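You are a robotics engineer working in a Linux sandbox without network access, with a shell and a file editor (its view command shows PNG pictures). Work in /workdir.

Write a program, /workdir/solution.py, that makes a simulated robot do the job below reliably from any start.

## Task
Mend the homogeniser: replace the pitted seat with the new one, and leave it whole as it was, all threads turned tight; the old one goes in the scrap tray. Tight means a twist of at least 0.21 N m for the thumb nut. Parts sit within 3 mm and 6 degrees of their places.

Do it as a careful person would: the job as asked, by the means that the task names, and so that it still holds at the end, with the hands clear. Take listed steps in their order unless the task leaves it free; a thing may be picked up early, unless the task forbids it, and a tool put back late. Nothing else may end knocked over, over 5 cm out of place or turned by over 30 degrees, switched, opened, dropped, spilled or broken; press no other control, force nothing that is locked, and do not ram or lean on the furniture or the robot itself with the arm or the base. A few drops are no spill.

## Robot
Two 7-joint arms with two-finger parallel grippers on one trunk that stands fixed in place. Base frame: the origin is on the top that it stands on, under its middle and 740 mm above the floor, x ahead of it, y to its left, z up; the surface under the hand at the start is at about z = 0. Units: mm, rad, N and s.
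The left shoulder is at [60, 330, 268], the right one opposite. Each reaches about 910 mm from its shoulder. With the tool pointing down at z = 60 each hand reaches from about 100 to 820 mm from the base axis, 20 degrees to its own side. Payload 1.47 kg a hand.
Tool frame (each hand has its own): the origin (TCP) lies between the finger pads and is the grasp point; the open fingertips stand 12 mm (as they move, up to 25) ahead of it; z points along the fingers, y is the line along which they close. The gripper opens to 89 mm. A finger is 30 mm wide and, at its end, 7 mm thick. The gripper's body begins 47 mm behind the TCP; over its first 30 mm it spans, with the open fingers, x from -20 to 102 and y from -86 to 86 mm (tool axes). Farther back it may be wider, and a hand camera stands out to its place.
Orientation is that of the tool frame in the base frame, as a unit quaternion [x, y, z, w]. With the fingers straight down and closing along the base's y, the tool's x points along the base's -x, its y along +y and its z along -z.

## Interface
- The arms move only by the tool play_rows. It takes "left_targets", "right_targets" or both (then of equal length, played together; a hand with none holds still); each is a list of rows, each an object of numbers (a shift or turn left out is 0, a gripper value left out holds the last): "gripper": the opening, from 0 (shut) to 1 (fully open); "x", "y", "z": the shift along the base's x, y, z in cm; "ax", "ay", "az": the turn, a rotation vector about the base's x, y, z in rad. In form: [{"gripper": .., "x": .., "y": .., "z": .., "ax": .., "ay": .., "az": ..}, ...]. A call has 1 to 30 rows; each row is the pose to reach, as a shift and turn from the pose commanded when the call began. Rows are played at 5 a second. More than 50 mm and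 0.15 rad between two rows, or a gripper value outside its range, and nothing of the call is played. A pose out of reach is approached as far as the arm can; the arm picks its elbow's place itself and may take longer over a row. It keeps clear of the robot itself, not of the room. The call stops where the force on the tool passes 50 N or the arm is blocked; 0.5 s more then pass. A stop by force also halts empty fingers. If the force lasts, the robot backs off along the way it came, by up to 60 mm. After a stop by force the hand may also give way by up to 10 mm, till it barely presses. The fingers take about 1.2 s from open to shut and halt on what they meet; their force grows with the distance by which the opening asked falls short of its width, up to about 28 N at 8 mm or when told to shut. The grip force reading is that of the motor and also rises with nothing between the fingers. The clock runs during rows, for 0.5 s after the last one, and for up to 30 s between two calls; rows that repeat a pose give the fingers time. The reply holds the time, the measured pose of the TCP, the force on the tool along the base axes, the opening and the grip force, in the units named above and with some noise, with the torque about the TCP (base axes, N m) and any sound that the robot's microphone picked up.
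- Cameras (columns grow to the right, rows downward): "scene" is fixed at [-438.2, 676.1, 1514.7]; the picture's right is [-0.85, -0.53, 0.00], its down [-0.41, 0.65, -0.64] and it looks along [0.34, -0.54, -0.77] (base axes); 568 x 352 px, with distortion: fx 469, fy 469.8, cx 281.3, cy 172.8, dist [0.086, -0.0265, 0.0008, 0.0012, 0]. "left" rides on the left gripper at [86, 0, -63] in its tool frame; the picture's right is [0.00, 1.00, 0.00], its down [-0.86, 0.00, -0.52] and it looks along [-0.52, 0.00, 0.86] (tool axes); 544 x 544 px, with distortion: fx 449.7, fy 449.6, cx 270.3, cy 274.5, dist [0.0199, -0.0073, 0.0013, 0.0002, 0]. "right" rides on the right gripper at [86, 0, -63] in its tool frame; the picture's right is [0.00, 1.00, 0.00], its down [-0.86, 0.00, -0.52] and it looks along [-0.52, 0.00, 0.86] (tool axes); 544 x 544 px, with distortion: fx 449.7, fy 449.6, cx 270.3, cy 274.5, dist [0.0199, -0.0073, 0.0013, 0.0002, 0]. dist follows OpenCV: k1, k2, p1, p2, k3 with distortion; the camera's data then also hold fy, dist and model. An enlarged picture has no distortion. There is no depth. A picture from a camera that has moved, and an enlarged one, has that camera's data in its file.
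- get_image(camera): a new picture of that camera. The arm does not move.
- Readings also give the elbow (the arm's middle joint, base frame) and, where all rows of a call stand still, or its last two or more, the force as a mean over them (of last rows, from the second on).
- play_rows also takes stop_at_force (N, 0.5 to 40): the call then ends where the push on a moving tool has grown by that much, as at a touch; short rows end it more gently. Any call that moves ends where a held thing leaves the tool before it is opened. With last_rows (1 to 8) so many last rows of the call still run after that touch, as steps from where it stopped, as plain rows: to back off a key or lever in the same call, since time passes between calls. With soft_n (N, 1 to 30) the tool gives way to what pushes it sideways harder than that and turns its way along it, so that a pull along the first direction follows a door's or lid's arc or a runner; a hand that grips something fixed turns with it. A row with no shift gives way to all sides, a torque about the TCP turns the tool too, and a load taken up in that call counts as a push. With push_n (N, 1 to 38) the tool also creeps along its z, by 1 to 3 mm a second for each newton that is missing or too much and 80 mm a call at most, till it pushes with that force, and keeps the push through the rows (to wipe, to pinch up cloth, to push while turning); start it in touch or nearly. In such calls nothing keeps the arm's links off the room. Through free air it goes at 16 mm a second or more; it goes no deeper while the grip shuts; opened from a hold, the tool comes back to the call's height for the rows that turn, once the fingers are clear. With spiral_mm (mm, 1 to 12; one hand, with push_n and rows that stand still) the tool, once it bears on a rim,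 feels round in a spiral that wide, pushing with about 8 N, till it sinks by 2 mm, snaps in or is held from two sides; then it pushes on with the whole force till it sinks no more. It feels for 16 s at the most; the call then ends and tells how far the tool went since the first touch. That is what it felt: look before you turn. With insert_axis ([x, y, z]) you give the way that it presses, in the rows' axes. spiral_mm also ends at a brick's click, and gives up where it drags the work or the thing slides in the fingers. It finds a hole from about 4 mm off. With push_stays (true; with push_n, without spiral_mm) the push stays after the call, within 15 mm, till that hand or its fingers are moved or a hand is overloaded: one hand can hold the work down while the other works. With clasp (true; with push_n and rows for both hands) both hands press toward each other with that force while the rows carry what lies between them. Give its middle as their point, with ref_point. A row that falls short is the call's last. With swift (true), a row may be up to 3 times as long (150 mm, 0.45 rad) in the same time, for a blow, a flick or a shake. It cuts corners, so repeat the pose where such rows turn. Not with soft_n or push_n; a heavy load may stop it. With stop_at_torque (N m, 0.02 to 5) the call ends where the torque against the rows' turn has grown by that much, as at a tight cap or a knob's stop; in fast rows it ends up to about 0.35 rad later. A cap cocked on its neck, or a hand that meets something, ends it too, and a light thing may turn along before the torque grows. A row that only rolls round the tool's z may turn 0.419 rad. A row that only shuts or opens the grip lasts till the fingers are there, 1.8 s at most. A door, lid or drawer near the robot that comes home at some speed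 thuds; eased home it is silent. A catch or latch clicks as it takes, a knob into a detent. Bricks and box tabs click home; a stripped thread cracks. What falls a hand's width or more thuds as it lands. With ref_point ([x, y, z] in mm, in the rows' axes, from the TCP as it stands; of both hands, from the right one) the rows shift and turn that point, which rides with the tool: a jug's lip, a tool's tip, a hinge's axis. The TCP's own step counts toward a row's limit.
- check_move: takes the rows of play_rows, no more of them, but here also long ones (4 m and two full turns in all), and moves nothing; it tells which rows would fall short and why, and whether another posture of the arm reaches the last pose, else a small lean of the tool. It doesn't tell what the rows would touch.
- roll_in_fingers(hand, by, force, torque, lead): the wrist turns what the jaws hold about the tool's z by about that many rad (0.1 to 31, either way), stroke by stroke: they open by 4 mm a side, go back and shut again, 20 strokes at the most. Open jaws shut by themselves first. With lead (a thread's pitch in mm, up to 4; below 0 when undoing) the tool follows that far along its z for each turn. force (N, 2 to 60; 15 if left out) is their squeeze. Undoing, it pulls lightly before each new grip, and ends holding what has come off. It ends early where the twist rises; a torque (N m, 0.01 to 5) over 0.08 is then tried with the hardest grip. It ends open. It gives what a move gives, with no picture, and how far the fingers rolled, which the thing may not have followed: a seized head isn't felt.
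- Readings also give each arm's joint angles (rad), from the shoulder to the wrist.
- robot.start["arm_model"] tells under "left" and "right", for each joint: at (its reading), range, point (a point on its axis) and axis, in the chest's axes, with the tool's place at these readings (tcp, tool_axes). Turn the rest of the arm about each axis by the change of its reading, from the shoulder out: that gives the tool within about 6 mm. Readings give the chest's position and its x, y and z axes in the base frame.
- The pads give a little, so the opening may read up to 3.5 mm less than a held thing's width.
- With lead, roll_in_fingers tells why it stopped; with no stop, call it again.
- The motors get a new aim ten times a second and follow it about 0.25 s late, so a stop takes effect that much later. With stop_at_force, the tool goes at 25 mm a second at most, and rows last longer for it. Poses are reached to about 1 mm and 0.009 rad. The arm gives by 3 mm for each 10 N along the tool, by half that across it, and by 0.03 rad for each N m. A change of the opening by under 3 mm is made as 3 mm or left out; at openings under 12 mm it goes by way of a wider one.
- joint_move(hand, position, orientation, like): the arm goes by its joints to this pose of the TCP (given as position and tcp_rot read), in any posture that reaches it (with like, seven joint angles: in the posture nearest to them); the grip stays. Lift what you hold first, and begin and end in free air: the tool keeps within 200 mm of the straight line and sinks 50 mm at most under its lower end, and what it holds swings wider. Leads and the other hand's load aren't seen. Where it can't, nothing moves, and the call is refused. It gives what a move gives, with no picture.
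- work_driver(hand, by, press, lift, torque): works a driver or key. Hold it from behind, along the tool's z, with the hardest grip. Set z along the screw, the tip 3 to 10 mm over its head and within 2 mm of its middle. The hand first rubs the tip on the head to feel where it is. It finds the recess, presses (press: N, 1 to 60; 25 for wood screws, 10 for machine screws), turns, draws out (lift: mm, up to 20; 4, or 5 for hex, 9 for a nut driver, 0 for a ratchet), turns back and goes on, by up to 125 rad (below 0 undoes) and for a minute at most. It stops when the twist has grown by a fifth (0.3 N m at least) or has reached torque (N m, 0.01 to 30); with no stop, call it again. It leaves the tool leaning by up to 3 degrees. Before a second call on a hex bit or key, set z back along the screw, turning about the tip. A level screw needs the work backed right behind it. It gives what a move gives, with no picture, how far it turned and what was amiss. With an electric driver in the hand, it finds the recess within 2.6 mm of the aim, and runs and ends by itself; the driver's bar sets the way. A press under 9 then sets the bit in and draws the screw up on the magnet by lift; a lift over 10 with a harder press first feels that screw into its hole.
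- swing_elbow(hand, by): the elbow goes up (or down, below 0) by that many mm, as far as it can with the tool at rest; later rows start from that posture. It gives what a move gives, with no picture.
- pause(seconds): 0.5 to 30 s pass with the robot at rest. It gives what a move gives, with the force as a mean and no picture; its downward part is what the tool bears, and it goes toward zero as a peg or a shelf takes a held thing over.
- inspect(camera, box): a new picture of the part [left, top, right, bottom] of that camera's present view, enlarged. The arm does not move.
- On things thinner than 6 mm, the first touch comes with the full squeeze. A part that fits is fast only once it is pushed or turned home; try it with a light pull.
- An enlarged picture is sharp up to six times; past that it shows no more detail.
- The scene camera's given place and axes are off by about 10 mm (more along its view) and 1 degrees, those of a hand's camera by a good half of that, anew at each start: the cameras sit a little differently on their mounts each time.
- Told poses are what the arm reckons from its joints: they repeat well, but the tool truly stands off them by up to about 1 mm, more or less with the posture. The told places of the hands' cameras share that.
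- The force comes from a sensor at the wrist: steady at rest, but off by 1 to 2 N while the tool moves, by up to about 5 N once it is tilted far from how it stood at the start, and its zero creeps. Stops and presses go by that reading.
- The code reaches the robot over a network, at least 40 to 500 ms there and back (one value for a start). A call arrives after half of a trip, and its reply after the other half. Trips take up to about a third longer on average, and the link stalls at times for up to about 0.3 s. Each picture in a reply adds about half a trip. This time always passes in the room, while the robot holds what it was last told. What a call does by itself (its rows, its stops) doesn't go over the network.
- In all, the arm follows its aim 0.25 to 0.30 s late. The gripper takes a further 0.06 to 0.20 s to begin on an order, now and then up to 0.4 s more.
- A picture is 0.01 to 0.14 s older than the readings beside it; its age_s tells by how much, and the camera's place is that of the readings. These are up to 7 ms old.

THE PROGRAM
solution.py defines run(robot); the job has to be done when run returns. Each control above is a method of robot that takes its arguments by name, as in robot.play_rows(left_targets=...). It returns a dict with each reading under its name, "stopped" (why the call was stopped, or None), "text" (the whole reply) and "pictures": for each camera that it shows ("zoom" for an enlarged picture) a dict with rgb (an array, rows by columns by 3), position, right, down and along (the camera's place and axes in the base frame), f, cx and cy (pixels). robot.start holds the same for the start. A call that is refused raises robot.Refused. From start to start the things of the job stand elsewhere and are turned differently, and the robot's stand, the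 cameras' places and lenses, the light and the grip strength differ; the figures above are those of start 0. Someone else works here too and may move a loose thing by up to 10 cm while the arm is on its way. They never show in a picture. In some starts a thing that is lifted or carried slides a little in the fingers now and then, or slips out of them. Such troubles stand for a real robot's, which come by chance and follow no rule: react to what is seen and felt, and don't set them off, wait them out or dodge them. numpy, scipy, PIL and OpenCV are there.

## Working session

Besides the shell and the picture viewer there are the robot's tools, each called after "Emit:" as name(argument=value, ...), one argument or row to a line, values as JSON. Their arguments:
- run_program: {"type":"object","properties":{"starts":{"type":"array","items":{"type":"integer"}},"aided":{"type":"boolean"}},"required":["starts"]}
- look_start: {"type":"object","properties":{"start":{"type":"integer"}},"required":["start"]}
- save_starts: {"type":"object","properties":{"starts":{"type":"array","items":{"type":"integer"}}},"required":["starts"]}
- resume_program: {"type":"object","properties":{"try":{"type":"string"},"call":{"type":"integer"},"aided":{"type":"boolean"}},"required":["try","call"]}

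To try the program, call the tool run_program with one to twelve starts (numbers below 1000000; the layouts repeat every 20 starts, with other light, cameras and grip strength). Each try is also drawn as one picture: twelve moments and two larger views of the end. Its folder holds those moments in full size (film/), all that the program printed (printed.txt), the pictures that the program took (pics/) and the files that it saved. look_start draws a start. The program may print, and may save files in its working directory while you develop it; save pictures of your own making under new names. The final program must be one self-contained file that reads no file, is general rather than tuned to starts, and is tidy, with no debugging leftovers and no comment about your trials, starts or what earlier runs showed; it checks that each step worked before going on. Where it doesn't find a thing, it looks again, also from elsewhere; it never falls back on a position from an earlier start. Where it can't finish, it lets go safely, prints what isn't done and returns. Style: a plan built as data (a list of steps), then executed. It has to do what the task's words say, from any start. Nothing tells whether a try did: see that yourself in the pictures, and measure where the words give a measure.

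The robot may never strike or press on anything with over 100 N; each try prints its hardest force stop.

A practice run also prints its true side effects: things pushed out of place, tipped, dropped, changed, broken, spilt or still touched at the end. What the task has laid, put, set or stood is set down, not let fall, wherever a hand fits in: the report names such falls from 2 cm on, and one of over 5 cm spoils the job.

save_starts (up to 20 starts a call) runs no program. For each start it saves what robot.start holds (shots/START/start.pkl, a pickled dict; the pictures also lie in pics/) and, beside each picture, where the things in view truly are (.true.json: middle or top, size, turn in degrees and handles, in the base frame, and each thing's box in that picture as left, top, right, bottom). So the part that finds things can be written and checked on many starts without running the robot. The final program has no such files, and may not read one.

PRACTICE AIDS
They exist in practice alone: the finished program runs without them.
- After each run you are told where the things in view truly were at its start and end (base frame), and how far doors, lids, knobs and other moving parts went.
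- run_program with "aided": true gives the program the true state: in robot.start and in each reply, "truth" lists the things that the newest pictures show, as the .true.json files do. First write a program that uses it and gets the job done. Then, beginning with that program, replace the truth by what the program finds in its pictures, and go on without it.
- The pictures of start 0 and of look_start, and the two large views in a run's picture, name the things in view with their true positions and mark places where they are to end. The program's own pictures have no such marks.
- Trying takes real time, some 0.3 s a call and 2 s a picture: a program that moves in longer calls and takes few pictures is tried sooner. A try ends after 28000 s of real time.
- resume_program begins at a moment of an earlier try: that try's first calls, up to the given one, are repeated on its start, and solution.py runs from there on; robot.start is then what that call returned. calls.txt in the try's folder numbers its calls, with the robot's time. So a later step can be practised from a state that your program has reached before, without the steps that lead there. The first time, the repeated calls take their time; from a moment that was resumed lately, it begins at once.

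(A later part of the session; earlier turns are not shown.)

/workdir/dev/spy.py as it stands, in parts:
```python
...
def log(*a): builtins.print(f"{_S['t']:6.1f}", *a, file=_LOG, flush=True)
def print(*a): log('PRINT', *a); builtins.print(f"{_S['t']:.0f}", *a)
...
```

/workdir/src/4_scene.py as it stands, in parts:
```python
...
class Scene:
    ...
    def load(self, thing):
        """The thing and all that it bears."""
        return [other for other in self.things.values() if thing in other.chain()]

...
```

```bash
cd /workdir && grep -v "dev \[" runs/015_start17/log.txt | awk '/STEP take_off yoke/{f=1} f' | head -32 | cut -c1-260; echo; grep -v "dev \[" runs/015_start9/log.txt | grep -B12 -A8 "PRINT fit second" | cut -c1-260; echo; grep -v "dev \[" runs/015_start14/log.txt | awk '/STEP fit plunger/{f=1} f' | head -30 | cut -c1-160; grep -h SPIRAL runs/015_*/log.txt | cut -c1-700
```

```text
 387.9 STEP take_off yoke cpu 23
 391.3   #183 r play12 [124.0,-29.8,189.2] h88 F[0.1,-0.1,0.1] Tz-0.01 g43.9 J[99,-32,-19,151,-12,60,0]  
 391.3   look 20
 391.3     see block 0.84 (124.1,-29.4,0.0 y-91.7 t0.0) err [ 0.1 -2.4 -0.5] true yaw -92.0 tilt 0 
 391.3     see yoke 0.89 (124.2,-29.7,92.5 y-91.7 t0.4) err [ 0.2 -2.7 -1.5] true yaw -91.0 tilt 0 
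 393.6   #185 r play5 [123.6,-29.9,189.5] h88 F[0.5,-0.2,-0.2] Tz0.0 g43.9 J[99,-32,-20,151,-12,60,0]  
 394.5   #186 r play2 [124.2,-29.8,156.0] h88 F[0.2,-0.2,0.3] Tz0.0 g43.9 J[98,-28,-21,155,-12,53,-1]  
 397.1   #187 r play10 [124.1,-29.5,119.0] h88 F[0.1,0.1,0.4] Tz-0.01 g43.9 J[98,-23,-21,158,-12,45,-1]  
 398.5   #188 r play1 [124.1,-29.7,118.7] h88 F[0.2,0.0,0.4] Tz-0.01 g26.0 J[98,-23,-21,158,-12,45,-1]  
 400.7   #189 r play8 [124.2,-29.7,155.3] h88 F[0.2,0.0,-2.5] Tz-0.01 g26.0 J[99,-29,-21,155,-12,53,-1]  
 404.8   #190 r play25 [132.1,130.6,247.5] h88 F[0.1,-0.2,-2.0] Tz0.0 g26.0 J[102,-1,-20,115,-1,66,-6]  ['right hand out of reach, approached as far as the arm can: row 17 (row 17: the arm would meet the other arm; short by 15.0 mm and 0.0 rad)']
 404.8 PRINT take off yoke: the right hand could not go on (out of reach)
 404.8 STEP free_hand cpu 24
 405.6   #191 r play8 [131.6,130.8,243.3] h88 F[0.2,-0.2,-2.1] Tz0.0 g26.0 J[102,-1,-20,116,-1,65,-7]  ['right hand out of reach, approached as far as the arm can: row 1 (row 1: the arm would meet the other arm; short by 19.0 mm and 0.0 rad)']
 405.6 PRINT free hand : the right hand could not go on (out of reach)
 405.6 STEP free_hand cpu 24
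 406.5   #192 r play8 [131.7,130.9,243.4] h88 F[0.3,-0.1,-2.0] Tz-0.01 g26.0 J[102,-1,-20,116,-1,65,-7]  ['right hand out of reach, approached as far as the arm can: row 1 (row 1: the arm would meet the other arm; short by 23.0 mm and 0.0 rad)']
 406.5 PRINT free hand : the right hand could not go on (out of reach)
 406.5 STEP free_hand cpu 24
 407.4   #193 r play8 [131.7,130.9,243.4] h88 F[0.2,-0.1,-2.0] Tz-0.01 g26.0 J[102,-1,-20,116,-1,65,-7]  ['right hand out of reach, approached as far as the arm can: row 1 (row 1: the arm would meet the other arm; short by 23.0 mm and 0.0 rad)']
 407.4 PRINT free hand : the right hand could not go on (out of reach)
 407.4 STEP free_hand cpu 24
 408.2   #194 r play8 [131.6,130.9,243.4] h88 F[0.3,-0.1,-2.2] Tz0.0 g26.0 J[102,-1,-20,116,-1,65,-7]  ['right hand out of reach, approached as far as the arm can: row 1 (row 1: the arm would meet the other arm; short by 23.0 mm and 0.0 rad)']
 408.2 PRINT free hand : the right hand could not go on (out of reach)
 408.2 STEP free_hand cpu 24
 409.1   #195 r play8 [131.7,130.9,243.4] h88 F[0.2,-0.1,-2.2] Tz-0.01 g26.0 J[102,-1,-20,116,-1,65,-7]  ['right hand out of reach, approached as far as the arm can: row 1 (row 1: the arm would meet the other arm; short by 23.0 mm and 0.0 rad)']
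 409.1 PRINT free hand : the right hand could not go on (out of reach)
 409.1    state at call 195
 409.1 STEP take_off yoke cpu 24
 410.3   #196 r play3 [131.9,131.1,296.9] h88 F[0.2,-0.2,-2.2] Tz0.0 g26.0 J[101,-2,-19,108,-1,74,-7]  
 410.3   look 21
 410.3     see yoke 0.90 (131.4,131.2,271.9 y-91.9 t0.4) err [ 0.4 -2.8 -0.1] true yaw -92.0 tilt 1 HELD

 699.2     see yoke 0.93 (255.3,-241.6,92.7 y85.3 t0.2) err [-0.7 -0.6 -1.3] true yaw -94.0 tilt 0 
 699.2    state at call 283
 699.2 STEP fit second nut cpu 33
 702.8   #284 r play9 [179.5,-99.5,130.3] h66 F[0.8,0.0,-0.4] Tz0.0 g46.7 J[27,-44,38,164,31,57,-27]  
 702.8   look 41
 702.8     see second nut 0.84 (179.8,-100.1,-0.0 y65.7 t0.0) err [-0.2 -1.1 -0.5] true yaw 143.0 tilt 0 
 704.6   #286 r play1 [179.8,-99.8,130.3] h66 F[0.8,0.2,-0.5] Tz0.0 g46.7 J[27,-44,38,164,31,57,-28]  
 706.3   #287 r play4 [179.4,-100.3,52.6] h66 F[0.8,0.0,-0.4] Tz-0.01 g46.7 J[23,-27,49,169,36,35,-28]  
 708.6   #288 r play7 [179.5,-100.5,28.4] h66 F[0.7,0.2,-0.4] Tz-0.01 g46.7 J[20,-18,52,170,35,26,-27]  
 710.3   #289 r play1 [179.7,-100.3,27.9] h66 F[0.7,0.1,-0.4] Tz-0.01 g29.3 J[20,-18,52,170,35,25,-27]  
 712.4   #290 r play6 [179.7,-100.5,57.9] h66 F[0.9,0.2,-0.5] Tz-0.01 g29.3 J[24,-28,47,169,36,36,-28]  
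 716.0   #291 r play19 [148.7,-180.8,53.2] h66 F[0.7,0.2,-0.5] Tz-0.01 g29.3 J[102,-88,-74,181,-74,88,37]  ['right hand out of reach, approached as far as the arm can: row 6 (row 6: joint 4 at its end (1 is at the shoulder); short by 16.0 mm and 0.0 rad)']
 716.0 PRINT fit second nut: the right hand could not go on (out of reach)
 716.0 STEP free_hand cpu 34
 717.7   #292 r play3 [139.5,-139.8,58.6] h66 F[0.9,0.2,-0.6] Tz-0.01 g29.3 J[122,-83,-75,174,-74,84,50]  
 717.7   look 42
 717.7     see second nut 0.89 (139.1,-139.5,30.5 y65.6 t1.9) err [ 0.  -0.8 -0. ] true yaw 143.0 tilt 0 HELD
 720.0   #294 r play3 [140.5,-140.7,39.7] h66 F[0.9,0.2,-0.7] Tz-0.01 g29.3 J[124,-80,-81,173,-78,82,51]  
 722.0   #295 r play5 [140.5,-140.2,28.0] h66 F[0.8,0.3,0.0] Tz0.0 g29.3 J[125,-79,-85,173,-82,81,51] stopped in row 5 (right hand): the force on the tool changed by as much as was asked; the  
 723.5   #296 r play1 [140.6,-140.2,28.0] h66 F[1.0,0.1,-0.3] Tz0.0 g46.7 J[125,-79,-85,173,-82,81,51]  
 725.2   #297 r play4 [140.4,-140.7,68.7] h66 F[0.8,0.3,-0.6] Tz0.0 g46.7 J[123,-82,-72,172,-70,86,50]  

 594.4 STEP fit plunger cpu 29
 596.4   #272 l play1 [361.6,216.0,189.6] h-66 F[-0.1,-0.2,0.2] Tz0.0 g25.7 J[7,-28,13,149,7,58,-51]  
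 596.4   look 36
 596.4     see block 0.85 (362.0,216.1,0.0 y-65.3 t0.0) err [ 1.   0.1 -0.5] true yaw -65.0 tilt 0 
 596.4     see guide 0.96 (361.8,216.2,29.1 y-65.7 t0.5) err [-0.1  1.1 -0.9] true yaw -65.0 tilt 0 
 596.4     see plunger 0.69 (361.8,216.1,41.0 y-65.7 t0.5) err [ 0.   0.8 -1. ] true yaw -65.0 tilt 0 
 596.4    state at call 273
 596.4 STEP fit spring cpu 30
 598.4   #274 l play1 [361.6,216.0,189.6] h-66 F[-0.2,-0.4,0.3] Tz0.0 g38.6 J[7,-28,13,149,7,58,-51]  
 598.4   look 37
 598.4     see block 0.87 (362.0,216.1,0.0 y-65.3 t0.0) err [ 1.   0.1 -0.5] true yaw -65.0 tilt 0 
 598.4     see guide 0.97 (361.8,216.2,29.2 y-65.7 t0.5) err [-0.1  1.1 -0.8] true yaw -65.0 tilt 0 
 598.4     see plunger 0.67 (361.7,216.0,41.1 y-65.7 t0.5) err [ 0.   0.8 -0.9] true yaw -65.0 tilt 0 
 598.4     see spring 0.50 (362.0,216.0,69.8 y-65.7 t0.5) err [ 0.1  0.9 -0.2] true yaw -65.0 tilt 0 
 598.4     see spring 0.06 (348.4,230.3,57.7 y-65.7 t0.0) err [-13.6  15.3 -12.3] true yaw -65.0 tilt 0 
 604.2   #276 l play20 [322.5,215.6,300.1] h0 F[0.3,-0.3,0.1] Tz0.04 g88.9 J[-5,-67,26,156,21,65,6]  
 604.2   look 38
 604.2     see spring 0.00   
 607.3   #278 l play10 [321.5,365.9,419.8] h-0 F[0.1,-0.4,0.0] Tz0.04 g88.9 J[-12,-59,0,137,5,78,-12]  
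 607.3   look 39
 607.3     see spring 0.01 (360.6,197.9,57.7 y-65.7 t0.0) err [ -1.4 -17.1 -12.3] true yaw -65.0 tilt 0 
 611.7   #280 l play16 [321.6,65.6,419.9] h0 F[0.4,-0.3,0.2] Tz0.03 g88.9 J[-14,-52,41,120,23,78,21]  
 611.7   look 40
 611.7     see spring 0.00 (366.5,236.7,57.7 y-65.7 t0.0) err [  4.5  21.7 -12.3] true yaw -65.0 tilt 0 
 613.6   #282 l play4 [299.7,130.3,419.5] h-0 F[-0.3,-0.4,0.1] Tz0.05 g88.9 J[-8,-59,30,129,20,81,16]  
 613.6   look 41
 613.6     see spring 0.01 (375.0,228.9,57.7 y-65.7 t0.0) err [ 13.   13.9 -12.3] true yaw -65.0 tilt 0 
 618.4   #284 l play18 [329.5,470.1,420.2] h-0 F[-0.4,-0.2,0.5] Tz0.04 g88.9 J[-12,-51,-14,132,-1,75,-23]  
 618.4   look 42
 618.4     see spring 0.00   
 552.4 SPIRAL time: 552.4 | left_position: [361.1, 215.9, 56.3] | left_tcp_rot: [0.841, -0.54, 0.01, 0.008] | left_contact_force: [-0.2, -0.4, 1.4] | left_mean force: [-1.89, -0.67, 6.86] | left_ft_torque: [0.07, -0.03, 0.02] | left_finger_gap: 23.8 | left_grip_force: 27.8 | left_joint angles: [0.162, -0.147, 0.206, 2.786, 0.108, 0.485, -0.871] | left_elbow: [66.1, 318.2, 564.9] | right_position: [329.6, -620.1, 400.3] | right_tcp_rot: [1.0, 0.001, 0.002, 0.0] | right_contact_force: [-0.5, 0.2, 0.4] | right_mean force: [-0.43, 0.3, 0.39] | right_ft_torque: [-0.04, -0.07, -0.01] | right_finger_gap: 88.9 | right_grip_force: 0.1 | right_joint 
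 588.6 SPIRAL time: 588.6 | left_position: [360.9, 215.9, 78.2] | left_tcp_rot: [0.841, -0.54, 0.001, 0.004] | left_contact_force: [-0.1, -0.5, -1.8] | left_mean force: [-0.22, -0.1, -1.32] | left_ft_torque: [0.09, -0.02, 0.01] | left_finger_gap: 37.8 | left_grip_force: 27.2 | left_joint angles: [0.094, -0.22, 0.281, 2.758, 0.119, 0.599, -0.871] | left_elbow: [43.9, 316.9, 564.8] | right_position: [329.6, -620.1, 400.3] | right_tcp_rot: [1.0, 0.001, 0.002, 0.0] | right_contact_force: [-0.4, 0.3, 0.4] | right_mean force: [-0.42, 0.41, 0.45] | right_ft_torque: [-0.06, -0.06, -0.01] | right_finger_gap: 88.9 | right_grip_force: 0.0 | right_join
 650.3 SPIRAL time: 650.3 | left_position: [361.4, 215.6, 120.0] | left_tcp_rot: [0.843, -0.538, -0.001, 0.003] | left_contact_force: [-0.3, -0.5, -2.0] | left_mean force: [-1.27, 0.78, 3.44] | left_ft_torque: [0.09, -0.05, 0.0] | left_finger_gap: 26.1 | left_grip_force: 27.9 | left_joint angles: [0.304, -0.328, 0.059, 2.71, 0.033, 0.761, -0.801] | left_elbow: [15.9, 341.0, 562.1] | right_position: [329.6, -620.1, 400.3] | right_tcp_rot: [1.0, 0.001, 0.002, 0.0] | right_contact_force: [-0.3, 0.3, 0.4] | right_mean force: [-0.27, 0.3, 0.54] | right_ft_torque: [-0.06, -0.04, -0.02] | right_finger_gap: 88.9 | right_grip_force: 0.1 | right_join
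 681.1 SPIRAL time: 681.1 | left_position: [345.7, 251.7, 140.7] | left_tcp_rot: [0.999, -0.044, -0.008, 0.0] | left_contact_force: [0.4, -1.0, 0.7] | left_mean force: [-1.36, -0.56, 6.48] | left_ft_torque: [0.08, -0.01, 0.03] | left_finger_gap: 28.1 | left_grip_force: 28.0 | left_joint angles: [0.056, -0.48, 0.213, 2.749, 0.131, 0.885, 0.073] | left_elbow: [-30.9, 324.0, 552.2] | right_position: [329.6, -620.1, 400.3] | right_tcp_rot: [1.0, 0.001, 0.002, 0.0] | right_contact_force: [-0.2, 0.2, 0.6] | right_mean force: [-0.22, 0.24, 0.55] | right_ft_torque: [-0.05, -0.04, -0.02] | right_finger_gap: 88.9 | right_grip_force: 0.0 | right_joint
 713.6 SPIRAL time: 713.6 | left_position: [378.4, 179.3, 141.4] | left_tcp_rot: [0.953, -0.303, -0.005, 0.002] | left_contact_force: [0.3, -0.9, 0.8] | left_mean force: [-1.1, -0.51, 6.64] | left_ft_torque: [0.06, -0.05, -0.01] | left_finger_gap: 29.6 | left_grip_force: 27.8 | left_joint angles: [0.138, -0.274, 0.3, 2.58, 0.113, 0.838, -0.267] | left_elbow: [27.0, 318.8, 564.1] | right_position: [329.6, -620.1, 400.3] | right_tcp_rot: [1.0, 0.001, 0.002, 0.0] | right_contact_force: [-0.4, 0.1, 0.4] | right_mean force: [-0.32, 0.1, 0.49] | right_ft_torque: [-0.02, -0.06, -0.03] | right_finger_gap: 88.9 | right_grip_force: 0.0 | right_joint 
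 535.0 SPIRAL time: 535.0 | left_position: [234.7, -140.0, 55.9] | left_tcp_rot: [-0.511, 0.86, -0.013, -0.003] | left_contact_force: [-0.1, -0.5, 0.4] | left_mean force: [-0.43, -0.21, 6.61] | left_ft_torque: [0.12, 0.0, 0.01] | left_finger_gap: 23.5 | left_grip_force: 27.8 | left_joint angles: [0.714, 0.398, 0.511, 2.131, -0.316, 0.656, -0.63] | left_elbow: [160.9, 209.1, 519.9] | right_position: [330.1, -620.0, 399.9] | right_tcp_rot: [1.0, -0.001, 0.002, -0.001] | right_contact_force: [-0.2, 0.0, 0.9] | right_mean force: [-0.35, 0.01, 0.99] | right_ft_torque: [-0.01, -0.02, 0.0] | right_finger_gap: 41.5 | right_grip_force: 0.1 | right_j
 584.3 SPIRAL time: 584.3 | left_position: [329.4, 620.0, 400.4] | left_tcp_rot: [1.0, 0.001, 0.0, -0.001] | left_contact_force: [0.0, -0.9, -0.4] | left_mean force: [-0.05, -0.87, -0.44] | left_ft_torque: [0.16, -0.02, 0.01] | left_finger_gap: 41.5 | left_grip_force: 0.0 | left_joint angles: [-0.159, -0.302, -0.536, 1.805, -0.154, 1.595, -0.677] | left_elbow: [12.1, 350.0, 561.1] | right_position: [234.4, -142.2, 78.1] | right_tcp_rot: [0.861, 0.508, -0.002, -0.002] | right_contact_force: [-0.4, 0.0, -1.6] | right_mean force: [-0.63, -0.12, -1.05] | right_ft_torque: [0.0, -0.05, -0.01] | right_finger_gap: 38.0 | right_grip_force: 27.7 | ri
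 618.3 SPIRAL time: 618.3 | left_position: [329.4, 620.0, 400.4] | left_tcp_rot: [1.0, 0.001, 0.0, -0.001] | left_contact_force: [0.0, -0.9, -0.5] | left_mean force: [0.05, -0.89, -0.44] | left_ft_torque: [0.15, -0.03, 0.01] | left_finger_gap: 41.5 | left_grip_force: 0.1 | left_joint angles: [-0.159, -0.302, -0.536, 1.805, -0.154, 1.595, -0.677] | left_elbow: [11.8, 349.0, 561.1] | right_position: [234.5, -140.5, 120.1] | right_tcp_rot: [0.865, 0.502, -0.004, 0.0] | right_contact_force: [-0.9, -0.4, -1.6] | right_mean force: [-0.8, -0.6, 3.28] | right_ft_torque: [0.04, -0.11, -0.02] | right_finger_gap: 26.1 | right_grip_force: 27.5 | right_
 647.7 SPIRAL time: 647.7 | left_position: [329.4, 620.0, 400.4] | left_tcp_rot: [1.0, 0.001, 0.0, -0.001] | left_contact_force: [0.0, -0.8, -0.5] | left_mean force: [0.01, -0.83, -0.58] | left_ft_torque: [0.13, -0.02, 0.01] | left_finger_gap: 41.5 | left_grip_force: 0.0 | left_joint angles: [-0.159, -0.302, -0.536, 1.805, -0.154, 1.595, -0.677] | left_elbow: [12.0, 348.9, 561.1] | right_position: [216.2, -175.8, 141.2] | right_tcp_rot: [0.965, 0.261, -0.018, 0.006] | right_contact_force: [-0.1, 0.4, 1.3] | right_mean force: [-0.81, -0.62, 7.22] | right_ft_torque: [0.06, -0.08, 0.0] | right_finger_gap: 29.6 | right_grip_force: 27.5 | right_
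 683.6 SPIRAL time: 683.6 | left_position: [329.4, 620.0, 400.4] | left_tcp_rot: [1.0, 0.001, 0.0, -0.001] | left_contact_force: [0.1, -0.7, -0.6] | left_mean force: [0.1, -0.76, -0.6] | left_ft_torque: [0.13, -0.01, 0.01] | left_finger_gap: 41.5 | left_grip_force: 0.0 | left_joint angles: [-0.159, -0.302, -0.534, 1.805, -0.154, 1.595, -0.677] | left_elbow: [12.0, 348.9, 561.1] | right_position: [253.3, -107.4, 141.3] | right_tcp_rot: [0.865, 0.502, 0.007, -0.002] | right_contact_force: [0.1, 0.4, 1.2] | right_mean force: [-0.31, -0.73, 7.8] | right_ft_torque: [0.06, -0.07, 0.0] | right_finger_gap: 27.5 | right_grip_force: 28.0 | right_join
 590.2 SPIRAL time: 590.2 | left_position: [255.9, -238.5, 56.9] | left_tcp_rot: [-0.69, 0.724, -0.006, -0.001] | left_contact_force: [0.1, -0.2, 0.7] | left_mean force: [0.57, 1.14, 6.4] | left_ft_torque: [0.09, 0.04, 0.0] | left_finger_gap: 24.1 | left_grip_force: 27.8 | left_joint angles: [0.494, 0.941, 0.997, 1.613, -0.881, 1.08, 0.124] | left_elbow: [262.0, 171.0, 418.1] | right_position: [329.2, -620.2, 399.7] | right_tcp_rot: [1.0, -0.002, 0.002, 0.0] | right_contact_force: [0.4, -0.1, -0.8] | right_mean force: [0.41, -0.15, -0.76] | right_ft_torque: [0.02, 0.05, -0.01] | right_finger_gap: 41.5 | right_grip_force: 0.0 | right_joint a
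 693.4 SPIRAL time: 693.4 | left_position: [329.3, 620.1, 399.9] | left_tcp_rot: [1.0, 0.001, 0.004, 0.0] | left_contact_force: [-0.2, -0.4, 0.1] | left_mean force: [-0.22, -0.47, 0.3] | left_ft_torque: [0.07, 0.01, 0.01] | left_finger_gap: 41.5 | left_grip_force: 0.0 | left_joint angles: [-1.92, 1.234, 2.361, 1.693, -1.018, 2.239, 0.117] | left_elbow: [4.2, 591.0, 400.1] | right_position: [256.1, -241.7, 119.8] | right_tcp_rot: [0.733, 0.68, -0.007, -0.003] | right_contact_force: [-0.5, 8.0, 2.3] | right_mean force: [0.0, 0.09, 3.94] | right_ft_torque: [0.2, 0.11, 0.38] | right_finger_gap: 26.1 | right_grip_force: 27.7 | right_joint angles
 750.6 SPIRAL time: 750.6 | left_position: [329.3, 620.1, 399.9] | left_tcp_rot: [1.0, 0.001, 0.004, 0.0] | left_contact_force: [-0.1, -0.5, 0.4] | left_mean force: [-0.12, -0.5, 0.39] | left_ft_torque: [0.09, 0.02, 0.01] | left_finger_gap: 41.5 | left_grip_force: 0.1 | left_joint angles: [-1.92, 1.234, 2.361, 1.693, -1.018, 2.239, 0.115] | left_elbow: [4.2, 591.0, 400.1] | right_position: [253.4, -280.0, 140.6] | right_tcp_rot: [0.881, 0.472, -0.017, 0.008] | right_contact_force: [1.2, 0.3, 0.1] | right_mean force: [-0.09, 0.19, 5.36] | right_ft_torque: [-0.04, 0.11, 0.01] | right_finger_gap: 28.7 | right_grip_force: 27.7 | right_joint ang
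 783.9 SPIRAL time: 783.9 | left_position: [329.3, 620.1, 399.9] | left_tcp_rot: [1.0, 0.001, 0.004, 0.0] | left_contact_force: [0.1, -0.4, 0.2] | left_mean force: [0.08, -0.28, 0.14] | left_ft_torque: [0.08, 0.05, 0.01] | left_finger_gap: 41.5 | left_grip_force: 0.0 | left_joint angles: [-1.92, 1.234, 2.361, 1.693, -1.018, 2.239, 0.115] | left_elbow: [4.2, 591.0, 400.1] | right_position: [258.5, -199.5, 140.8] | right_tcp_rot: [0.882, 0.471, -0.019, 0.013] | right_contact_force: [1.3, 0.8, -0.1] | right_mean force: [1.05, 0.8, 5.45] | right_ft_torque: [-0.01, 0.09, -0.01] | right_finger_gap: 29.9 | right_grip_force: 27.8 | right_joint angl
```

View /workdir/runs/015_start17/film.png

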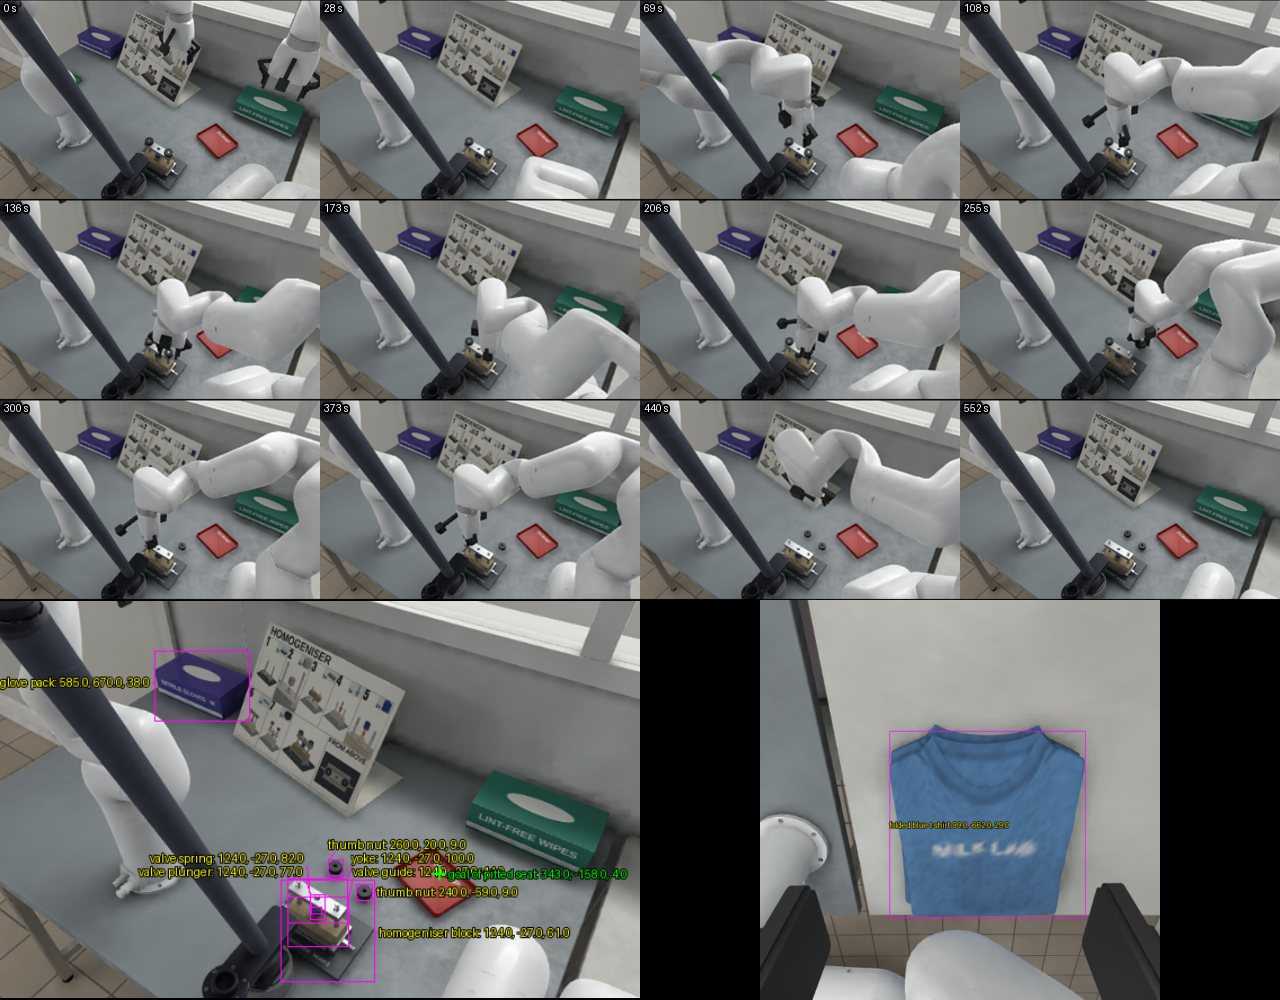

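```bash
cd /workdir && for s in 16 14; do awk '/STEP fit (new|guide|yoke|second|first)/{f=1} /STEP (fit plunger|run_down)/{f=0} f' runs/015_start$s/log.txt | grep -B1 -A9 "HELD" | grep -v SPIRAL | sed 's/J\[.*\] //; s/true yaw.*//; s/the force on the tool.*//' | cut -c1-170 | tr -s ' ' | awk '/dev \[/{printf " %s",$0; next}{printf "\n%s",$0}' | grep -v "look\|^--" | head -48; done
```

```text
 518.7 see block 0.84 (235.4,-140.2,0.0 y60.9 t0.0) err [ 1.4 0.8 -0.5] 
 518.7 see new seat 0.78 (236.2,-139.8,126.9 y-120.0 t1.0) err [ 1.2 2.1 -1.1] 
 520.1 #245 l play1 [235.3,-141.9,160.6] h-119 F[0.2,-0.8,-1.2] Tz0.0 g23.5   dev [ 0. -0.2 -0.3] [ 0.1 0.2 -0.2]
 526.3 #246 l play28 [235.8,-141.5,60.8] h-119 F[-0.3,0.6,0.2] Tz0.02 g23.5 stopped in row 28 (left hand):   dev [0.5 0.2 0.2] [ 0.2 0.1 -0.2]
 535.0 #247 l play1 [234.7,-140.0,55.9] h-119 F[-0.1,-0.5,0.4] Tz0.01 g23.5 stopped in row 1 (left hand): it sank and bears again, or is held from two sides; the comm [
 536.2 #248 l play1 [234.9,-140.4,55.9] h-119 F[0.0,-0.5,0.4] Tz0.01 g23.5 stopped in row 1 (left hand):   dev [ 0.2 -0.4 0.4] [-0. -0. 0.]
 537.4 #249 l play1 [234.9,-140.3,55.9] h-119 F[0.1,-0.7,-0.1] Tz0.01 g41.5 
 573.1 see block 0.82 (235.2,-141.9,0.0 y60.4 t0.0) err [ 1.2 -0.9 -0.5] 
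 573.1 see guide 0.92 (235.4,-141.9,127.3 y60.9 t0.2) err [ 0.4 -0.9 -0.7] 
 574.5 #265 r play1 [235.5,-140.8,165.8] h61 F[-0.6,-0.3,-1.6] Tz-0.01 g38.0   dev [-0.6 -0.1 0.2] [ 0.4 -0.2 -0. ]
 575.8 #266 r play26 [236.6,-141.1,158.4] h61 F[-0.9,-0.5,-1.6] Tz0.01 g38.0 stopped in row 4 (right hand):   dev [ 0.5 -0.4 0.1] [ 0.4 -0.1 -0. ]
 584.3 #267 r play1 [234.4,-142.2,78.1] h61 F[-0.4,0.0,-1.6] Tz-0.01 g38.0 ['the right tool went since the first touch: [-2.2, -1.1, -79.9]']
 585.9 #268 r play4 [234.6,-141.6,68.7] h61 F[-0.4,-0.2,-0.7] Tz-0.01 g38.0 stopped in row 4 (right hand):   dev [0.2 0.6 0.1] [0. 0. 0.]
 587.2 #269 r play1 [234.6,-141.5,67.6] h61 F[-0.3,-0.4,0.8] Tz0.0 g55.7 
 610.2 see block 0.74 (235.5,-141.8,0.0 y60.5 t0.0) err [ 1.5 -0.8 -0.5] 
 610.2 see yoke 0.87 (236.6,-142.5,127.5 y60.2 t0.3) err [ 0.6 -0.5 -0.5] 
 611.6 #286 r play1 [237.4,-139.7,153.7] h60 F[-0.5,-0.2,-1.8] Tz0.0 g26.1   dev [ 0.8 0.4 -0.3] [-0.3 0. -0.3]
 613.0 #287 r play10 [236.2,-139.9,147.3] h60 F[-0.4,-0.2,-1.9] Tz0.0 g26.1 stopped in row 4 (right hand):   dev [-0.4 0.2 -0.1] [-0.3 0. -0.3]
 618.3 #288 r play1 [234.5,-140.5,120.1] h60 F[-0.9,-0.4,-1.6] Tz-0.02 g26.1 stopped in row 1 (right hand): it sank and bears again, or is held from two sides; the com 
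 619.5 #289 r play2 [235.0,-140.1,120.1] h60 F[-0.7,-0.3,-1.6] Tz0.0 g26.1 stopped in row 2 (right hand):   dev [0.5 0.4 0.4] [0. 0. 0.]
 620.7 #290 r play1 [235.0,-140.1,120.1] h60 F[-0.6,-0.5,0.6] Tz0.0 g43.5 
 640.4 see block 0.71 (235.4,-141.9,0.0 y60.4 t0.0) err [ 1.4 -0.9 -0.5] 
 640.4 see second nut 0.90 (216.2,-177.5,128.5 y30.4 t2.4) err [ 0.9 -0.6 0. ] 
 641.9 #303 r play1 [218.9,-176.1,155.9] h30 F[-0.3,-0.3,0.6] Tz0.0 g29.6   dev [ 0.4 -0.7 0.4] [-0.2 0. -0.1]
 643.4 #304 r play5 [219.3,-175.3,148.5] h30 F[-0.3,-0.2,1.4] Tz-0.01 g29.6 stopped in row 4 (right hand):   dev [ 0.8 0.1 -0. ] [-0.1 -0.1 -0.1]
 647.7 #305 r play1 [216.2,-175.8,141.2] h30 F[-0.1,0.4,1.3] Tz0.0 g29.6 stopped in row 1 (right hand): it sank and bears again, or is held from two sides; the com ['th
 648.9 #306 r play2 [216.2,-175.8,141.2] h30 F[-0.3,-0.1,1.3] Tz-0.02 g29.6 stopped in row 2 (right hand):   dev [0. 0. 0.4] [-0. 0. 0.]
 650.2 #307 r play1 [216.2,-175.8,141.1] h30 F[-0.6,-0.4,0.8] Tz0.0 g47.6 
 668.7 see block 0.66 (235.2,-141.6,0.0 y60.3 t0.0) err [ 1.2 -0.6 -0.5] 
 668.7 see first nut 0.88 (253.8,-109.2,126.0 y60.3 t0.5) err [-0.1 -3.1 -2.5] 
 670.1 #320 r play1 [256.9,-104.4,158.3] h60 F[-0.2,-0.7,0.0] Tz-0.01 g27.5   dev [-0.1 -0. 0.4] [-0. -0. -0.1]
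 671.7 #321 r play5 [257.2,-104.0,148.8] h60 F[-0.7,-0.8,1.3] Tz-0.02 g27.5 stopped in row 5 (right hand):   dev [0.2 0.4 0.1] [-0.1 0.1 -0.1]
 683.6 #322 r play1 [253.3,-107.4,141.3] h60 F[0.1,0.4,1.2] Tz0.0 g27.5 stopped in row 1 (right hand): it sank and bears again, or is held from two sides; the com ['the
 684.5 #323 r play1 [253.3,-107.4,141.3] h60 F[-2.0,-2.0,5.7] Tz0.0 g27.5   dev [0. 0. 1.9] [0. 0. 0.]
 686.1 #324 r play1 [253.3,-107.5,141.2] h60 F[-0.7,-0.4,0.3] Tz0.0 g46.7 

 539.5 see block 0.80 (362.3,216.1,0.0 y-65.5 t0.0) err [ 1.3 0.1 -0.5] 
 539.5 see new seat 0.84 (362.0,218.3,127.5 y-65.1 t1.0) err [ 0. 2.1 -1.5] 
 541.0 #247 l play1 [363.3,213.7,161.0] h-66 F[-0.2,-0.3,-0.4] Tz0.0 g23.8   dev [-0.3 0.2 -0.2] [ 0.2 -0.1 -0.1]
 547.1 #248 l play28 [364.2,213.1,62.4] h-66 F[0.1,-0.2,1.0] Tz0.01 g23.8 stopped in row 28 (left hand):   dev [ 0.6 -0.4 0. ] [ 0.2 -0.1 -0.1]
 552.4 #249 l play1 [361.1,215.9,56.3] h-65 F[-0.2,-0.4,1.4] Tz0.02 g23.8 stopped in row 1 (left hand): it sank and bears again, or is held from two sides; the comm ['t
 553.6 #250 l play1 [361.3,215.8,56.3] h-65 F[-0.5,-0.3,1.0] Tz0.01 g23.8 stopped in row 1 (left hand):   dev [ 0.2 -0.1 0.4] [ 0. -0. 0.]
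 554.9 #251 l play1 [361.3,215.8,56.2] h-65 F[-0.2,-0.2,0.3] Tz0.01 g41.7 
 577.0 see block 0.85 (362.3,215.8,0.0 y-65.5 t0.0) err [ 1.3 -0.2 -0.5] 
 577.0 see guide 0.96 (362.9,216.2,128.0 y-65.8 t0.2) err [ 0.9 0.2 -0. ] 
 578.4 #264 l play1 [362.6,215.3,166.6] h-65 F[-0.1,-0.1,-1.9] Tz0.01 g37.8   dev [-0. 0.3 0.8] [-0.2 -0. 0.1]
 579.9 #265 l play26 [362.4,215.7,157.9] h-65 F[-0.3,-0.2,-2.0] Tz0.01 g37.8 stopped in row 4 (left hand):   dev [-0.2 0.7 -0. ] [0.2 0.1 0.2]
 588.6 #266 l play1 [360.9,215.9,78.2] h-65 F[-0.1,-0.5,-1.8] Tz0.01 g37.8 ['the left tool went since the first touch: [-2.0, 0.6, -79.8]']
 590.3 #267 l play4 [361.5,215.4,68.0] h-66 F[0.0,-0.1,-0.9] Tz0.01 g37.8 stopped in row 4 (left hand):   dev [ 0.6 -0.5 0.2] [ 0. -0. -0.1]
 591.6 #268 l play1 [361.2,215.6,67.7] h-65 F[-0.3,0.0,0.2] Tz0.01 g55.8 
 641.2 see block 0.86 (362.2,215.9,0.0 y-65.4 t0.0) err [ 1.2 -0.1 -0.5] 
 641.2 see yoke 0.94 (362.3,216.5,126.8 y-65.8 t0.6) err [ 0.3 0.5 -1.2] 
 642.7 #299 l play1 [362.5,214.7,154.1] h-66 F[0.0,-0.1,-1.8] Tz0.02 g26.1   dev [-0.2 -0.1 -0.2] [ 0.1 0.1 -0.4]
 644.2 #300 l play10 [362.9,214.6,147.1] h-66 F[0.2,-0.3,-2.0] Tz0.01 g26.1 stopped in row 4 (left hand):   dev [ 0.2 -0.2 -0.1] [ 0.1 0.1 -0.4]
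 650.3 #301 l play1 [361.4,215.6,120.0] h-65 F[-0.3,-0.5,-2.0] Tz0.0 g26.1 stopped in row 1 (left hand): it sank and bears again, or is held from two sides; the comm ['
 651.4 #302 l play1 [362.4,215.6,120.1] h-65 F[-0.2,-0.4,-1.8] Tz0.01 g26.1 stopped in row 1 (left hand):   dev [1. 0. 0.6] [ 0. -0. 0.]
 652.7 #303 l play1 [362.4,215.6,120.1] h-65 F[-0.1,-0.4,0.4] Tz0.0 g43.7 
 673.4 see block 0.64 (361.8,215.6,0.0 y-65.2 t0.0) err [ 0.8 -0.4 -0.5] 
 673.4 see second nut 0.92 (344.9,252.2,127.7 y-5.5 t1.0) err [-0.2 0.1 -0.8] 
 674.9 #316 l play1 [348.8,251.9,155.8] h-5 F[0.0,-0.2,0.4] Tz0.02 g28.1   dev [0.7 0.3 0.2] [0.3 0. 0.2]
 676.5 #317 l play5 [348.7,251.5,148.2] h-5 F[0.1,-0.4,0.5] Tz0.0 g28.1 stopped in row 5 (left hand):   dev [ 0.6 -0.1 0. ] [0.3 0. 0.2]
 681.1 #318 l play1 [345.7,251.7,140.7] h-5 F[0.4,-1.0,0.7] Tz0.03 g28.1 stopped in row 1 (left hand): it sank and bears again, or is held from two sides; the comm ['th
 682.2 #319 l play1 [345.7,251.7,140.7] h-5 F[0.2,-0.6,0.7] Tz0.04 g28.1 stopped in row 1 (left hand):   dev [0. 0. 0.5] [ 0. 0. -0.]
 683.5 #320 l play1 [345.8,251.7,140.7] h-5 F[0.2,-0.6,0.0] Tz0.01 g46.8 
 705.9 see block 0.61 (362.0,216.4,0.0 y-65.4 t0.0) err [ 1. 0.4 -0.5] 
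 705.9 see first nut 0.93 (377.4,180.4,127.4 y-35.4 t1.0) err [-0.7 0.5 -1.1] 
 707.5 #333 l play1 [381.4,178.9,156.7] h-35 F[0.0,-0.3,0.4] Tz0.01 g29.6   dev [0.5 0.4 0.3] [-0.1 0.3 0. ]
 709.0 #334 l play5 [381.2,178.6,148.9] h-35 F[-0.2,-0.7,0.6] Tz0.02 g29.6 stopped in row 5 (left hand):   dev [ 0.3 0.1 -0.1] [-0.1 0.3 0. ]
 713.6 #335 l play1 [378.4,179.3,141.4] h-35 F[0.3,-0.9,0.8] Tz-0.01 g29.6 stopped in row 1 (left hand): it sank and bears again, or is held from two sides; the comm ['
 714.8 #336 l play1 [378.4,179.3,141.4] h-35 F[0.0,-0.7,0.7] Tz-0.01 g29.6 stopped in row 1 (left hand):   dev [0. 0. 0.4] [-0. -0.1 -0.1]
 716.0 #337 l play1 [378.5,179.3,141.4] h-35 F[-0.3,-0.3,0.1] Tz0.01 g47.2 
```

```bash
cd /workdir && awk '/STEP run_down first/{f=1} f' runs/015_start16/log.txt | grep -v "dev \[" | grep -A1 "STEP\|see .* nut\|stopped" | grep -v "^--\|look\|state" | sed 's/J\[.*\] //; s/true yaw.*//' | cut -c1-120; awk '/STEP tighten/{f=1} f' runs/015_start16/log.txt | grep -o "STEP.*\|h-\?[0-9]* F[^ ]* Tz[^ ]*" | sed 's/F[^ ]* Tz/:/' | tr '\n' ' '
```

```text
 688.9 STEP run_down first nut cpu 34
 690.2   #328 r play1 [235.4,-141.4,189.6] h60 F[-0.5,-0.1,0.1] Tz-0.01 g46.7  
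 690.2     see first nut 0.72 (254.9,-107.0,113.1 y60.4 t0.0) err [ 0.9 -1.  -0.4] 
 692.0   #330 r play3 [255.1,-106.6,189.5] h49 F[-0.3,-0.1,0.1] Tz0.0 g46.7  
 791.4     see first nut 0.79 (255.0,-107.1,105.9 y60.4 t0.0) err [ 1.  -1.1 -0.6] 
 791.4 STEP run_down second nut cpu 35
 792.7   #383 r play1 [235.3,-142.4,189.1] h60 F[-0.2,-0.5,0.5] Tz0.0 g46.7  
 792.7     see second nut 0.86 (215.4,-176.8,113.4 y60.4 t0.0) err [ 0.4 -0.8 -0.1] 
 794.4   #385 r play3 [215.5,-176.6,189.4] h45 F[-0.2,-0.6,0.4] Tz-0.01 g46.7  
 895.0     see second nut 0.84 (215.6,-176.7,106.1 y60.4 t0.0) err [ 0.6 -0.7 -0.4] 
 895.0 STEP tighten second nut cpu 36
 896.3   #442 r play1 [235.3,-142.2,189.0] h61 F[-0.1,0.0,0.3] Tz-0.01 g47.3  
 896.3     see second nut 0.85 (215.6,-176.7,105.9 y60.4 t0.0) err [ 0.6 -0.7 -0.6] 
 898.1   #444 r play3 [216.2,-176.3,188.7] h45 F[-0.2,-0.6,0.4] Tz-0.01 g47.3  
 941.1 STEP tighten first nut cpu 37
 942.8   #487 r play5 [235.4,-141.8,188.7] h61 F[-0.3,-0.2,0.5] Tz-0.02 g46.7  
 942.8     see first nut 0.78 (255.1,-107.2,106.1 y60.4 t0.0) err [ 1.1 -1.2 -0.4] 
 944.8   #489 r play4 [254.7,-107.0,188.9] h49 F[-0.2,-0.4,0.6] Tz-0.01 g46.7  
 975.9 STEP tighten second nut cpu 37
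 978.2   #522 r play8 [235.4,-142.2,188.7] h61 F[-0.1,0.0,0.5] Tz-0.01 g46.4  
 978.2     see second nut 0.83 (215.8,-176.4,105.3 y60.5 t0.0) err [ 0.8 -0.4 -0.2] 
 980.3   #524 r play4 [216.0,-175.9,188.7] h45 F[-0.2,-0.4,0.2] Tz-0.01 g46.4  
 991.1 STEP inspect yoke first nut second nut cpu 38
 995.2   #534 r play17 [236.1,-141.6,188.8] h60 F[-0.1,-0.3,0.2] Tz-0.02 g47.3  
 996.6     see first nut 0.75 (255.2,-107.1,106.0 y60.4 t0.0) err [ 1.2 -1.1 -0.5] 
 998.0   #538 r play1 [235.9,-141.7,188.6] h61 F[0.1,-0.4,0.2] Tz-0.02 g47.3  
 998.0     see second nut 0.88 (215.7,-176.8,105.3 y60.4 t0.0) err [ 0.7 -0.8 -0.2] 
1004.4   #540 r play26 [330.1,-619.9,399.3] h0 F[0.0,0.2,0.4] Tz0.0 g47.3  
STEP tighten second nut cpu 36 h61 :-0.01 h45 :-0.01 h45 :0.0 h45 :-0.01 h130 :0.0 h130 :0.0 h128 :-0.03 h125 :-0.03 h119 :0.03 h107 :-0.01 h92 :0.02 h77 :-0.01 h62 :0.03 h47 :0.01 h32 :0.01 h17 :0.02 h2 :0.03 h-13 :0.02 h-28 :0.02 h-43 :0.03 h-43 :0.0 h130 :-0.02 h130 :-0.04 h128 :0.03 h125 :0.02 h119 :0.03 h107 :0.06 h92 :0.1 h88 :0.1 h84 :0.13 h80 :0.15 h76 :0.14 h73 :0.19 h69 :0.22 h65 :0.19 h61 :0.31 h59 :0.29 h57 :0.28 h56 :0.21 h52 :0.35 h51 :0.37 h49 :0.33 h48 :0.41 h48 :-0.01 STEP tighten first nut cpu 37 h61 :-0.02 h49 :-0.01 h49 :0.0 h49 :-0.01 h134 :-0.01 h134 :-0.01 h133 :0.15 h129 :0.15 h125 :0.17 h121 :0.18 h117 :0.21 h113 :0.23 h111 :0.16 h107 :0.26 h106 :0.27 h104 :0.3 h103 :0.31 h101 :0.25 h100 :0.31 h98 :0.26 h97 :0.29 h95 :0.31 h94 :0.23 h92 :0.29 h91 :0.34 h89 :0.28 h88 :0.31 h86 :0.34 h85 :0.33 h83 :0.34 h82 :0.32 h81 :0.32 h79 :0.35 h79 :-0.02 STEP tighten second nut cpu 37 h61 :-0.01 h45 :-0.01 h45 :-0.01 h45 :0.0 h130 :-0.02 h129 :-0.02 h129 :0.33 h127 :0.37 h126 :0.37 h124 :0.41 h124 :-0.01 STEP inspect yoke first nut second nut cpu 38 h60 :-0.02 h61 :-0.02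 h61 :-0.02 h0 :0.0 
```

```bash
cd /workdir && awk '/STEP fit second/{f=1} /STEP run_down/{f=0} f' runs/015_start16/log.txt | grep -v SPIRAL | sed 's/J\[.*\] //; s/true yaw[^t]*//; s/the force on the tool.*//' | cut -c1-170 | tr -s ' ' | awk '/dev \[/{printf " %s",$0; next}{printf "\n%s",$0}' | grep -v "look\|^--" | head -48; python3 - <<'E'
import pickle
L=pickle.load(open('runs/015_start16/log.pkl','rb'))
for i,e in enumerate(L):
    if e['tag'] in('fit second nut','fit first nut'): print(i,e['tool'][:3,3].round(1),[(t['centre'],t['tilt']) for t in e['truth']['thumb nut']])
E
```

```text
 623.3 STEP fit second nut cpu 32
 627.6 #294 r play15 [143.1,-60.9,130.6] h5 F[-0.7,-0.2,0.4] Tz0.0 g46.7   dev [ 0.6 -0.3 0.6] [-0.1 0.1 0.1]
 627.6 see second nut 0.76 (142.4,-60.3,-0.0 y5.1 t0.0) err [ 1.4 -0.3 -0.5] tilt 0 
 628.7 #296 r play1 [143.1,-60.8,130.3] h5 F[-0.5,-0.5,0.4] Tz0.0 g46.7   dev [ 0.7 -0.5 0.3] [0. 0. 0.1]
 630.1 #297 r play4 [142.8,-60.4,52.6] h5 F[-0.6,-0.2,0.7] Tz0.0 g46.7   dev [ 0.4 -0.1 0.6] [-0.1 0.1 0.1]
 632.5 #298 r play7 [142.8,-60.2,28.1] h5 F[-0.4,-0.4,0.3] Tz-0.01 g46.7   dev [0.4 0.1 0.6] [-0. 0.1 0.1]
 633.9 #299 r play1 [142.7,-60.3,27.9] h5 F[-0.6,-0.6,0.5] Tz0.0 g29.6   dev [ 0.3 -0. 0.4] [0. 0. 0.1]
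 636.0 #300 r play7 [142.7,-60.5,58.0] h5 F[-0.5,-0.5,-0.1] Tz-0.02 g29.6   dev [ 0.3 -0.2 0.5] [0. 0. 0.1]
 640.4 #301 r play16 [216.3,-176.8,156.7] h30 F[-1.0,-0.5,0.4] Tz0.0 g29.6   dev [ 0.5 -0. 0.8] [ 0. 0. -0.2]
 640.4 see block 0.71 (235.4,-141.9,0.0 y60.4 t0.0) err [ 1.4 -0.9 -0.5] tilt 0 
 640.4 see second nut 0.90 (216.2,-177.5,128.5 y30.4 t2.4) err [ 0.9 -0.6 0. ] tilt 0 HELD
 641.9 #303 r play1 [218.9,-176.1,155.9] h30 F[-0.3,-0.3,0.6] Tz0.0 g29.6   dev [ 0.4 -0.7 0.4] [-0.2 0. -0.1]
 643.4 #304 r play5 [219.3,-175.3,148.5] h30 F[-0.3,-0.2,1.4] Tz-0.01 g29.6 stopped in row 4 (right hand):   dev [ 0.8 0.1 -0. ] [-0.1 -0.1 -0.1]
 647.7 #305 r play1 [216.2,-175.8,141.2] h30 F[-0.1,0.4,1.3] Tz0.0 g29.6 stopped in row 1 (right hand): it sank and bears again, or is held from two sides; the com ['th
 648.9 #306 r play2 [216.2,-175.8,141.2] h30 F[-0.3,-0.1,1.3] Tz-0.02 g29.6 stopped in row 2 (right hand):   dev [0. 0. 0.4] [-0. 0. 0.]
 650.2 #307 r play1 [216.2,-175.8,141.1] h30 F[-0.6,-0.4,0.8] Tz0.0 g47.6   dev [0. 0. 0.3] [-0. 0. 0.]
 651.6 #308 r play4 [215.5,-175.8,180.9] h30 F[-0.5,-0.5,0.1] Tz-0.01 g47.6   dev [-0.7 0. 0.1] [-0. -0. -0.]
 654.1 #309 r play9 [234.9,-141.7,189.9] h61 F[-0.8,-0.6,0.4] Tz0.0 g47.6   dev [-0.5 0.2 -0.1] [ 0.1 -0.1 0.2]
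 654.1 see block 0.83 (235.4,-141.9,0.0 y60.4 t0.0) err [ 1.4 -0.9 -0.5] tilt 0 
 654.1 see second nut 0.89 (215.6,-176.8,113.4 y60.4 t0.0) err [ 0.6 -0.8 -0.1] tilt 0 
 654.1 state at call 310
 654.1 STEP fit first nut cpu 33
 657.0 #311 r play9 [322.2,-238.1,130.5] h69 F[-0.7,-0.1,0.0] Tz-0.01 g47.6   dev [-0.1 0.1 0.5] [ 0.3 0.1 -0. ]
 657.0 see first nut 0.80 (322.2,-238.4,-0.0 y69.4 t0.0) err [ 1.2 -1.4 -0.5] tilt 0 
 658.2 #313 r play1 [321.9,-238.1,130.6] h69 F[-0.6,-0.1,0.2] Tz-0.01 g47.6   dev [-0.3 0.3 0.6] [ 0.3 0. -0. ]
 659.6 #314 r play4 [322.1,-239.3,52.6] h69 F[-0.7,-0.4,0.5] Tz0.0 g47.6   dev [-0.1 -0.9 0.6] [ 0.2 0.1 -0. ]
 661.7 #315 r play7 [322.6,-238.5,27.9] h69 F[-0.4,-0.4,0.4] Tz0.01 g47.6   dev [ 0.4 -0.1 0.4] [ 0.3 0. -0. ]
 663.1 #316 r play1 [322.5,-238.6,27.9] h69 F[-0.3,-0.6,0.5] Tz0.02 g27.5   dev [ 0.3 -0.2 0.4] [ 0.3 0. -0. ]
 665.2 #317 r play7 [321.9,-238.5,58.0] h69 F[-0.2,-0.6,0.5] Tz-0.01 g27.5   dev [-0.3 -0.1 0.5] [ 0.3 0. -0. ]
 668.7 #318 r play13 [254.4,-107.1,155.9] h60 F[-1.0,-0.5,0.2] Tz0.0 g27.5   dev [-0.8 0. -0. ] [ 0.1 0.1 -0.2]
 668.7 see block 0.66 (235.2,-141.6,0.0 y60.3 t0.0) err [ 1.2 -0.6 -0.5] tilt 0 
 668.7 see first nut 0.88 (253.8,-109.2,126.0 y60.3 t0.5) err [-0.1 -3.1 -2.5] tilt 0 HELD
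 670.1 #320 r play1 [256.9,-104.4,158.3] h60 F[-0.2,-0.7,0.0] Tz-0.01 g27.5   dev [-0.1 -0. 0.4] [-0. -0. -0.1]
 671.7 #321 r play5 [257.2,-104.0,148.8] h60 F[-0.7,-0.8,1.3] Tz-0.02 g27.5 stopped in row 5 (right hand):   dev [0.2 0.4 0.1] [-0.1 0.1 -0.1]
 683.6 #322 r play1 [253.3,-107.4,141.3] h60 F[0.1,0.4,1.2] Tz0.0 g27.5 stopped in row 1 (right hand): it sank and bears again, or is held from two sides; the com ['the
 684.5 #323 r play1 [253.3,-107.4,141.3] h60 F[-2.0,-2.0,5.7] Tz0.0 g27.5   dev [0. 0. 1.9] [0. 0. 0.]
 686.1 #324 r play1 [253.3,-107.5,141.2] h60 F[-0.7,-0.4,0.3] Tz0.0 g46.7   dev [ 0. -0.1 1.8] [0. 0. 0.]
 687.6 #325 r play4 [253.6,-107.4,179.9] h60 F[-0.6,-0.5,0.6] Tz-0.01 g46.7   dev [0.3 0. 0.5] [ 0.1 -0.1 -0. ]
 688.9 #326 r play3 [235.2,-141.5,189.5] h60 F[-0.6,-0.4,0.1] Tz-0.01 g46.7   dev [ 0. 0.1 -0.5] [ 0.2 -0. -0.1]
 688.9 see block 0.76 (235.3,-141.9,0.0 y60.4 t0.0) err [ 1.3 -0.9 -0.5] tilt 0 
 688.9 see first nut 0.71 (254.9,-107.0,113.1 y60.4 t0.0) err [ 0.9 -1. -0.4] tilt 0 
 688.9 state at call 327
41 [144.7 -61.  130.1] [([321.0, -237.0, 9.0], 0), ([141.0, -60.0, 9.0], 0)]
42 [ 218.  -176.8  156.1] [([321.0, -237.0, 9.0], 0), ([215.0, -177.0, 137.0], 0)]
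43 [ 236.8 -141.3  190.1] [([321.0, -237.0, 9.0], 0), ([215.0, -176.0, 122.0], 0)]
44 [ 323.6 -237.7  130.3] [([321.0, -237.0, 9.0], 0), ([215.0, -176.0, 122.0], 0)]
45 [ 256.  -106.5  155.9] [([254.0, -106.0, 137.0], 0), ([215.0, -176.0, 122.0], 0)]
46 [ 236.9 -140.9  189.5] [([254.0, -106.0, 122.0], 0), ([215.0, -176.0, 122.0], 0)]
```

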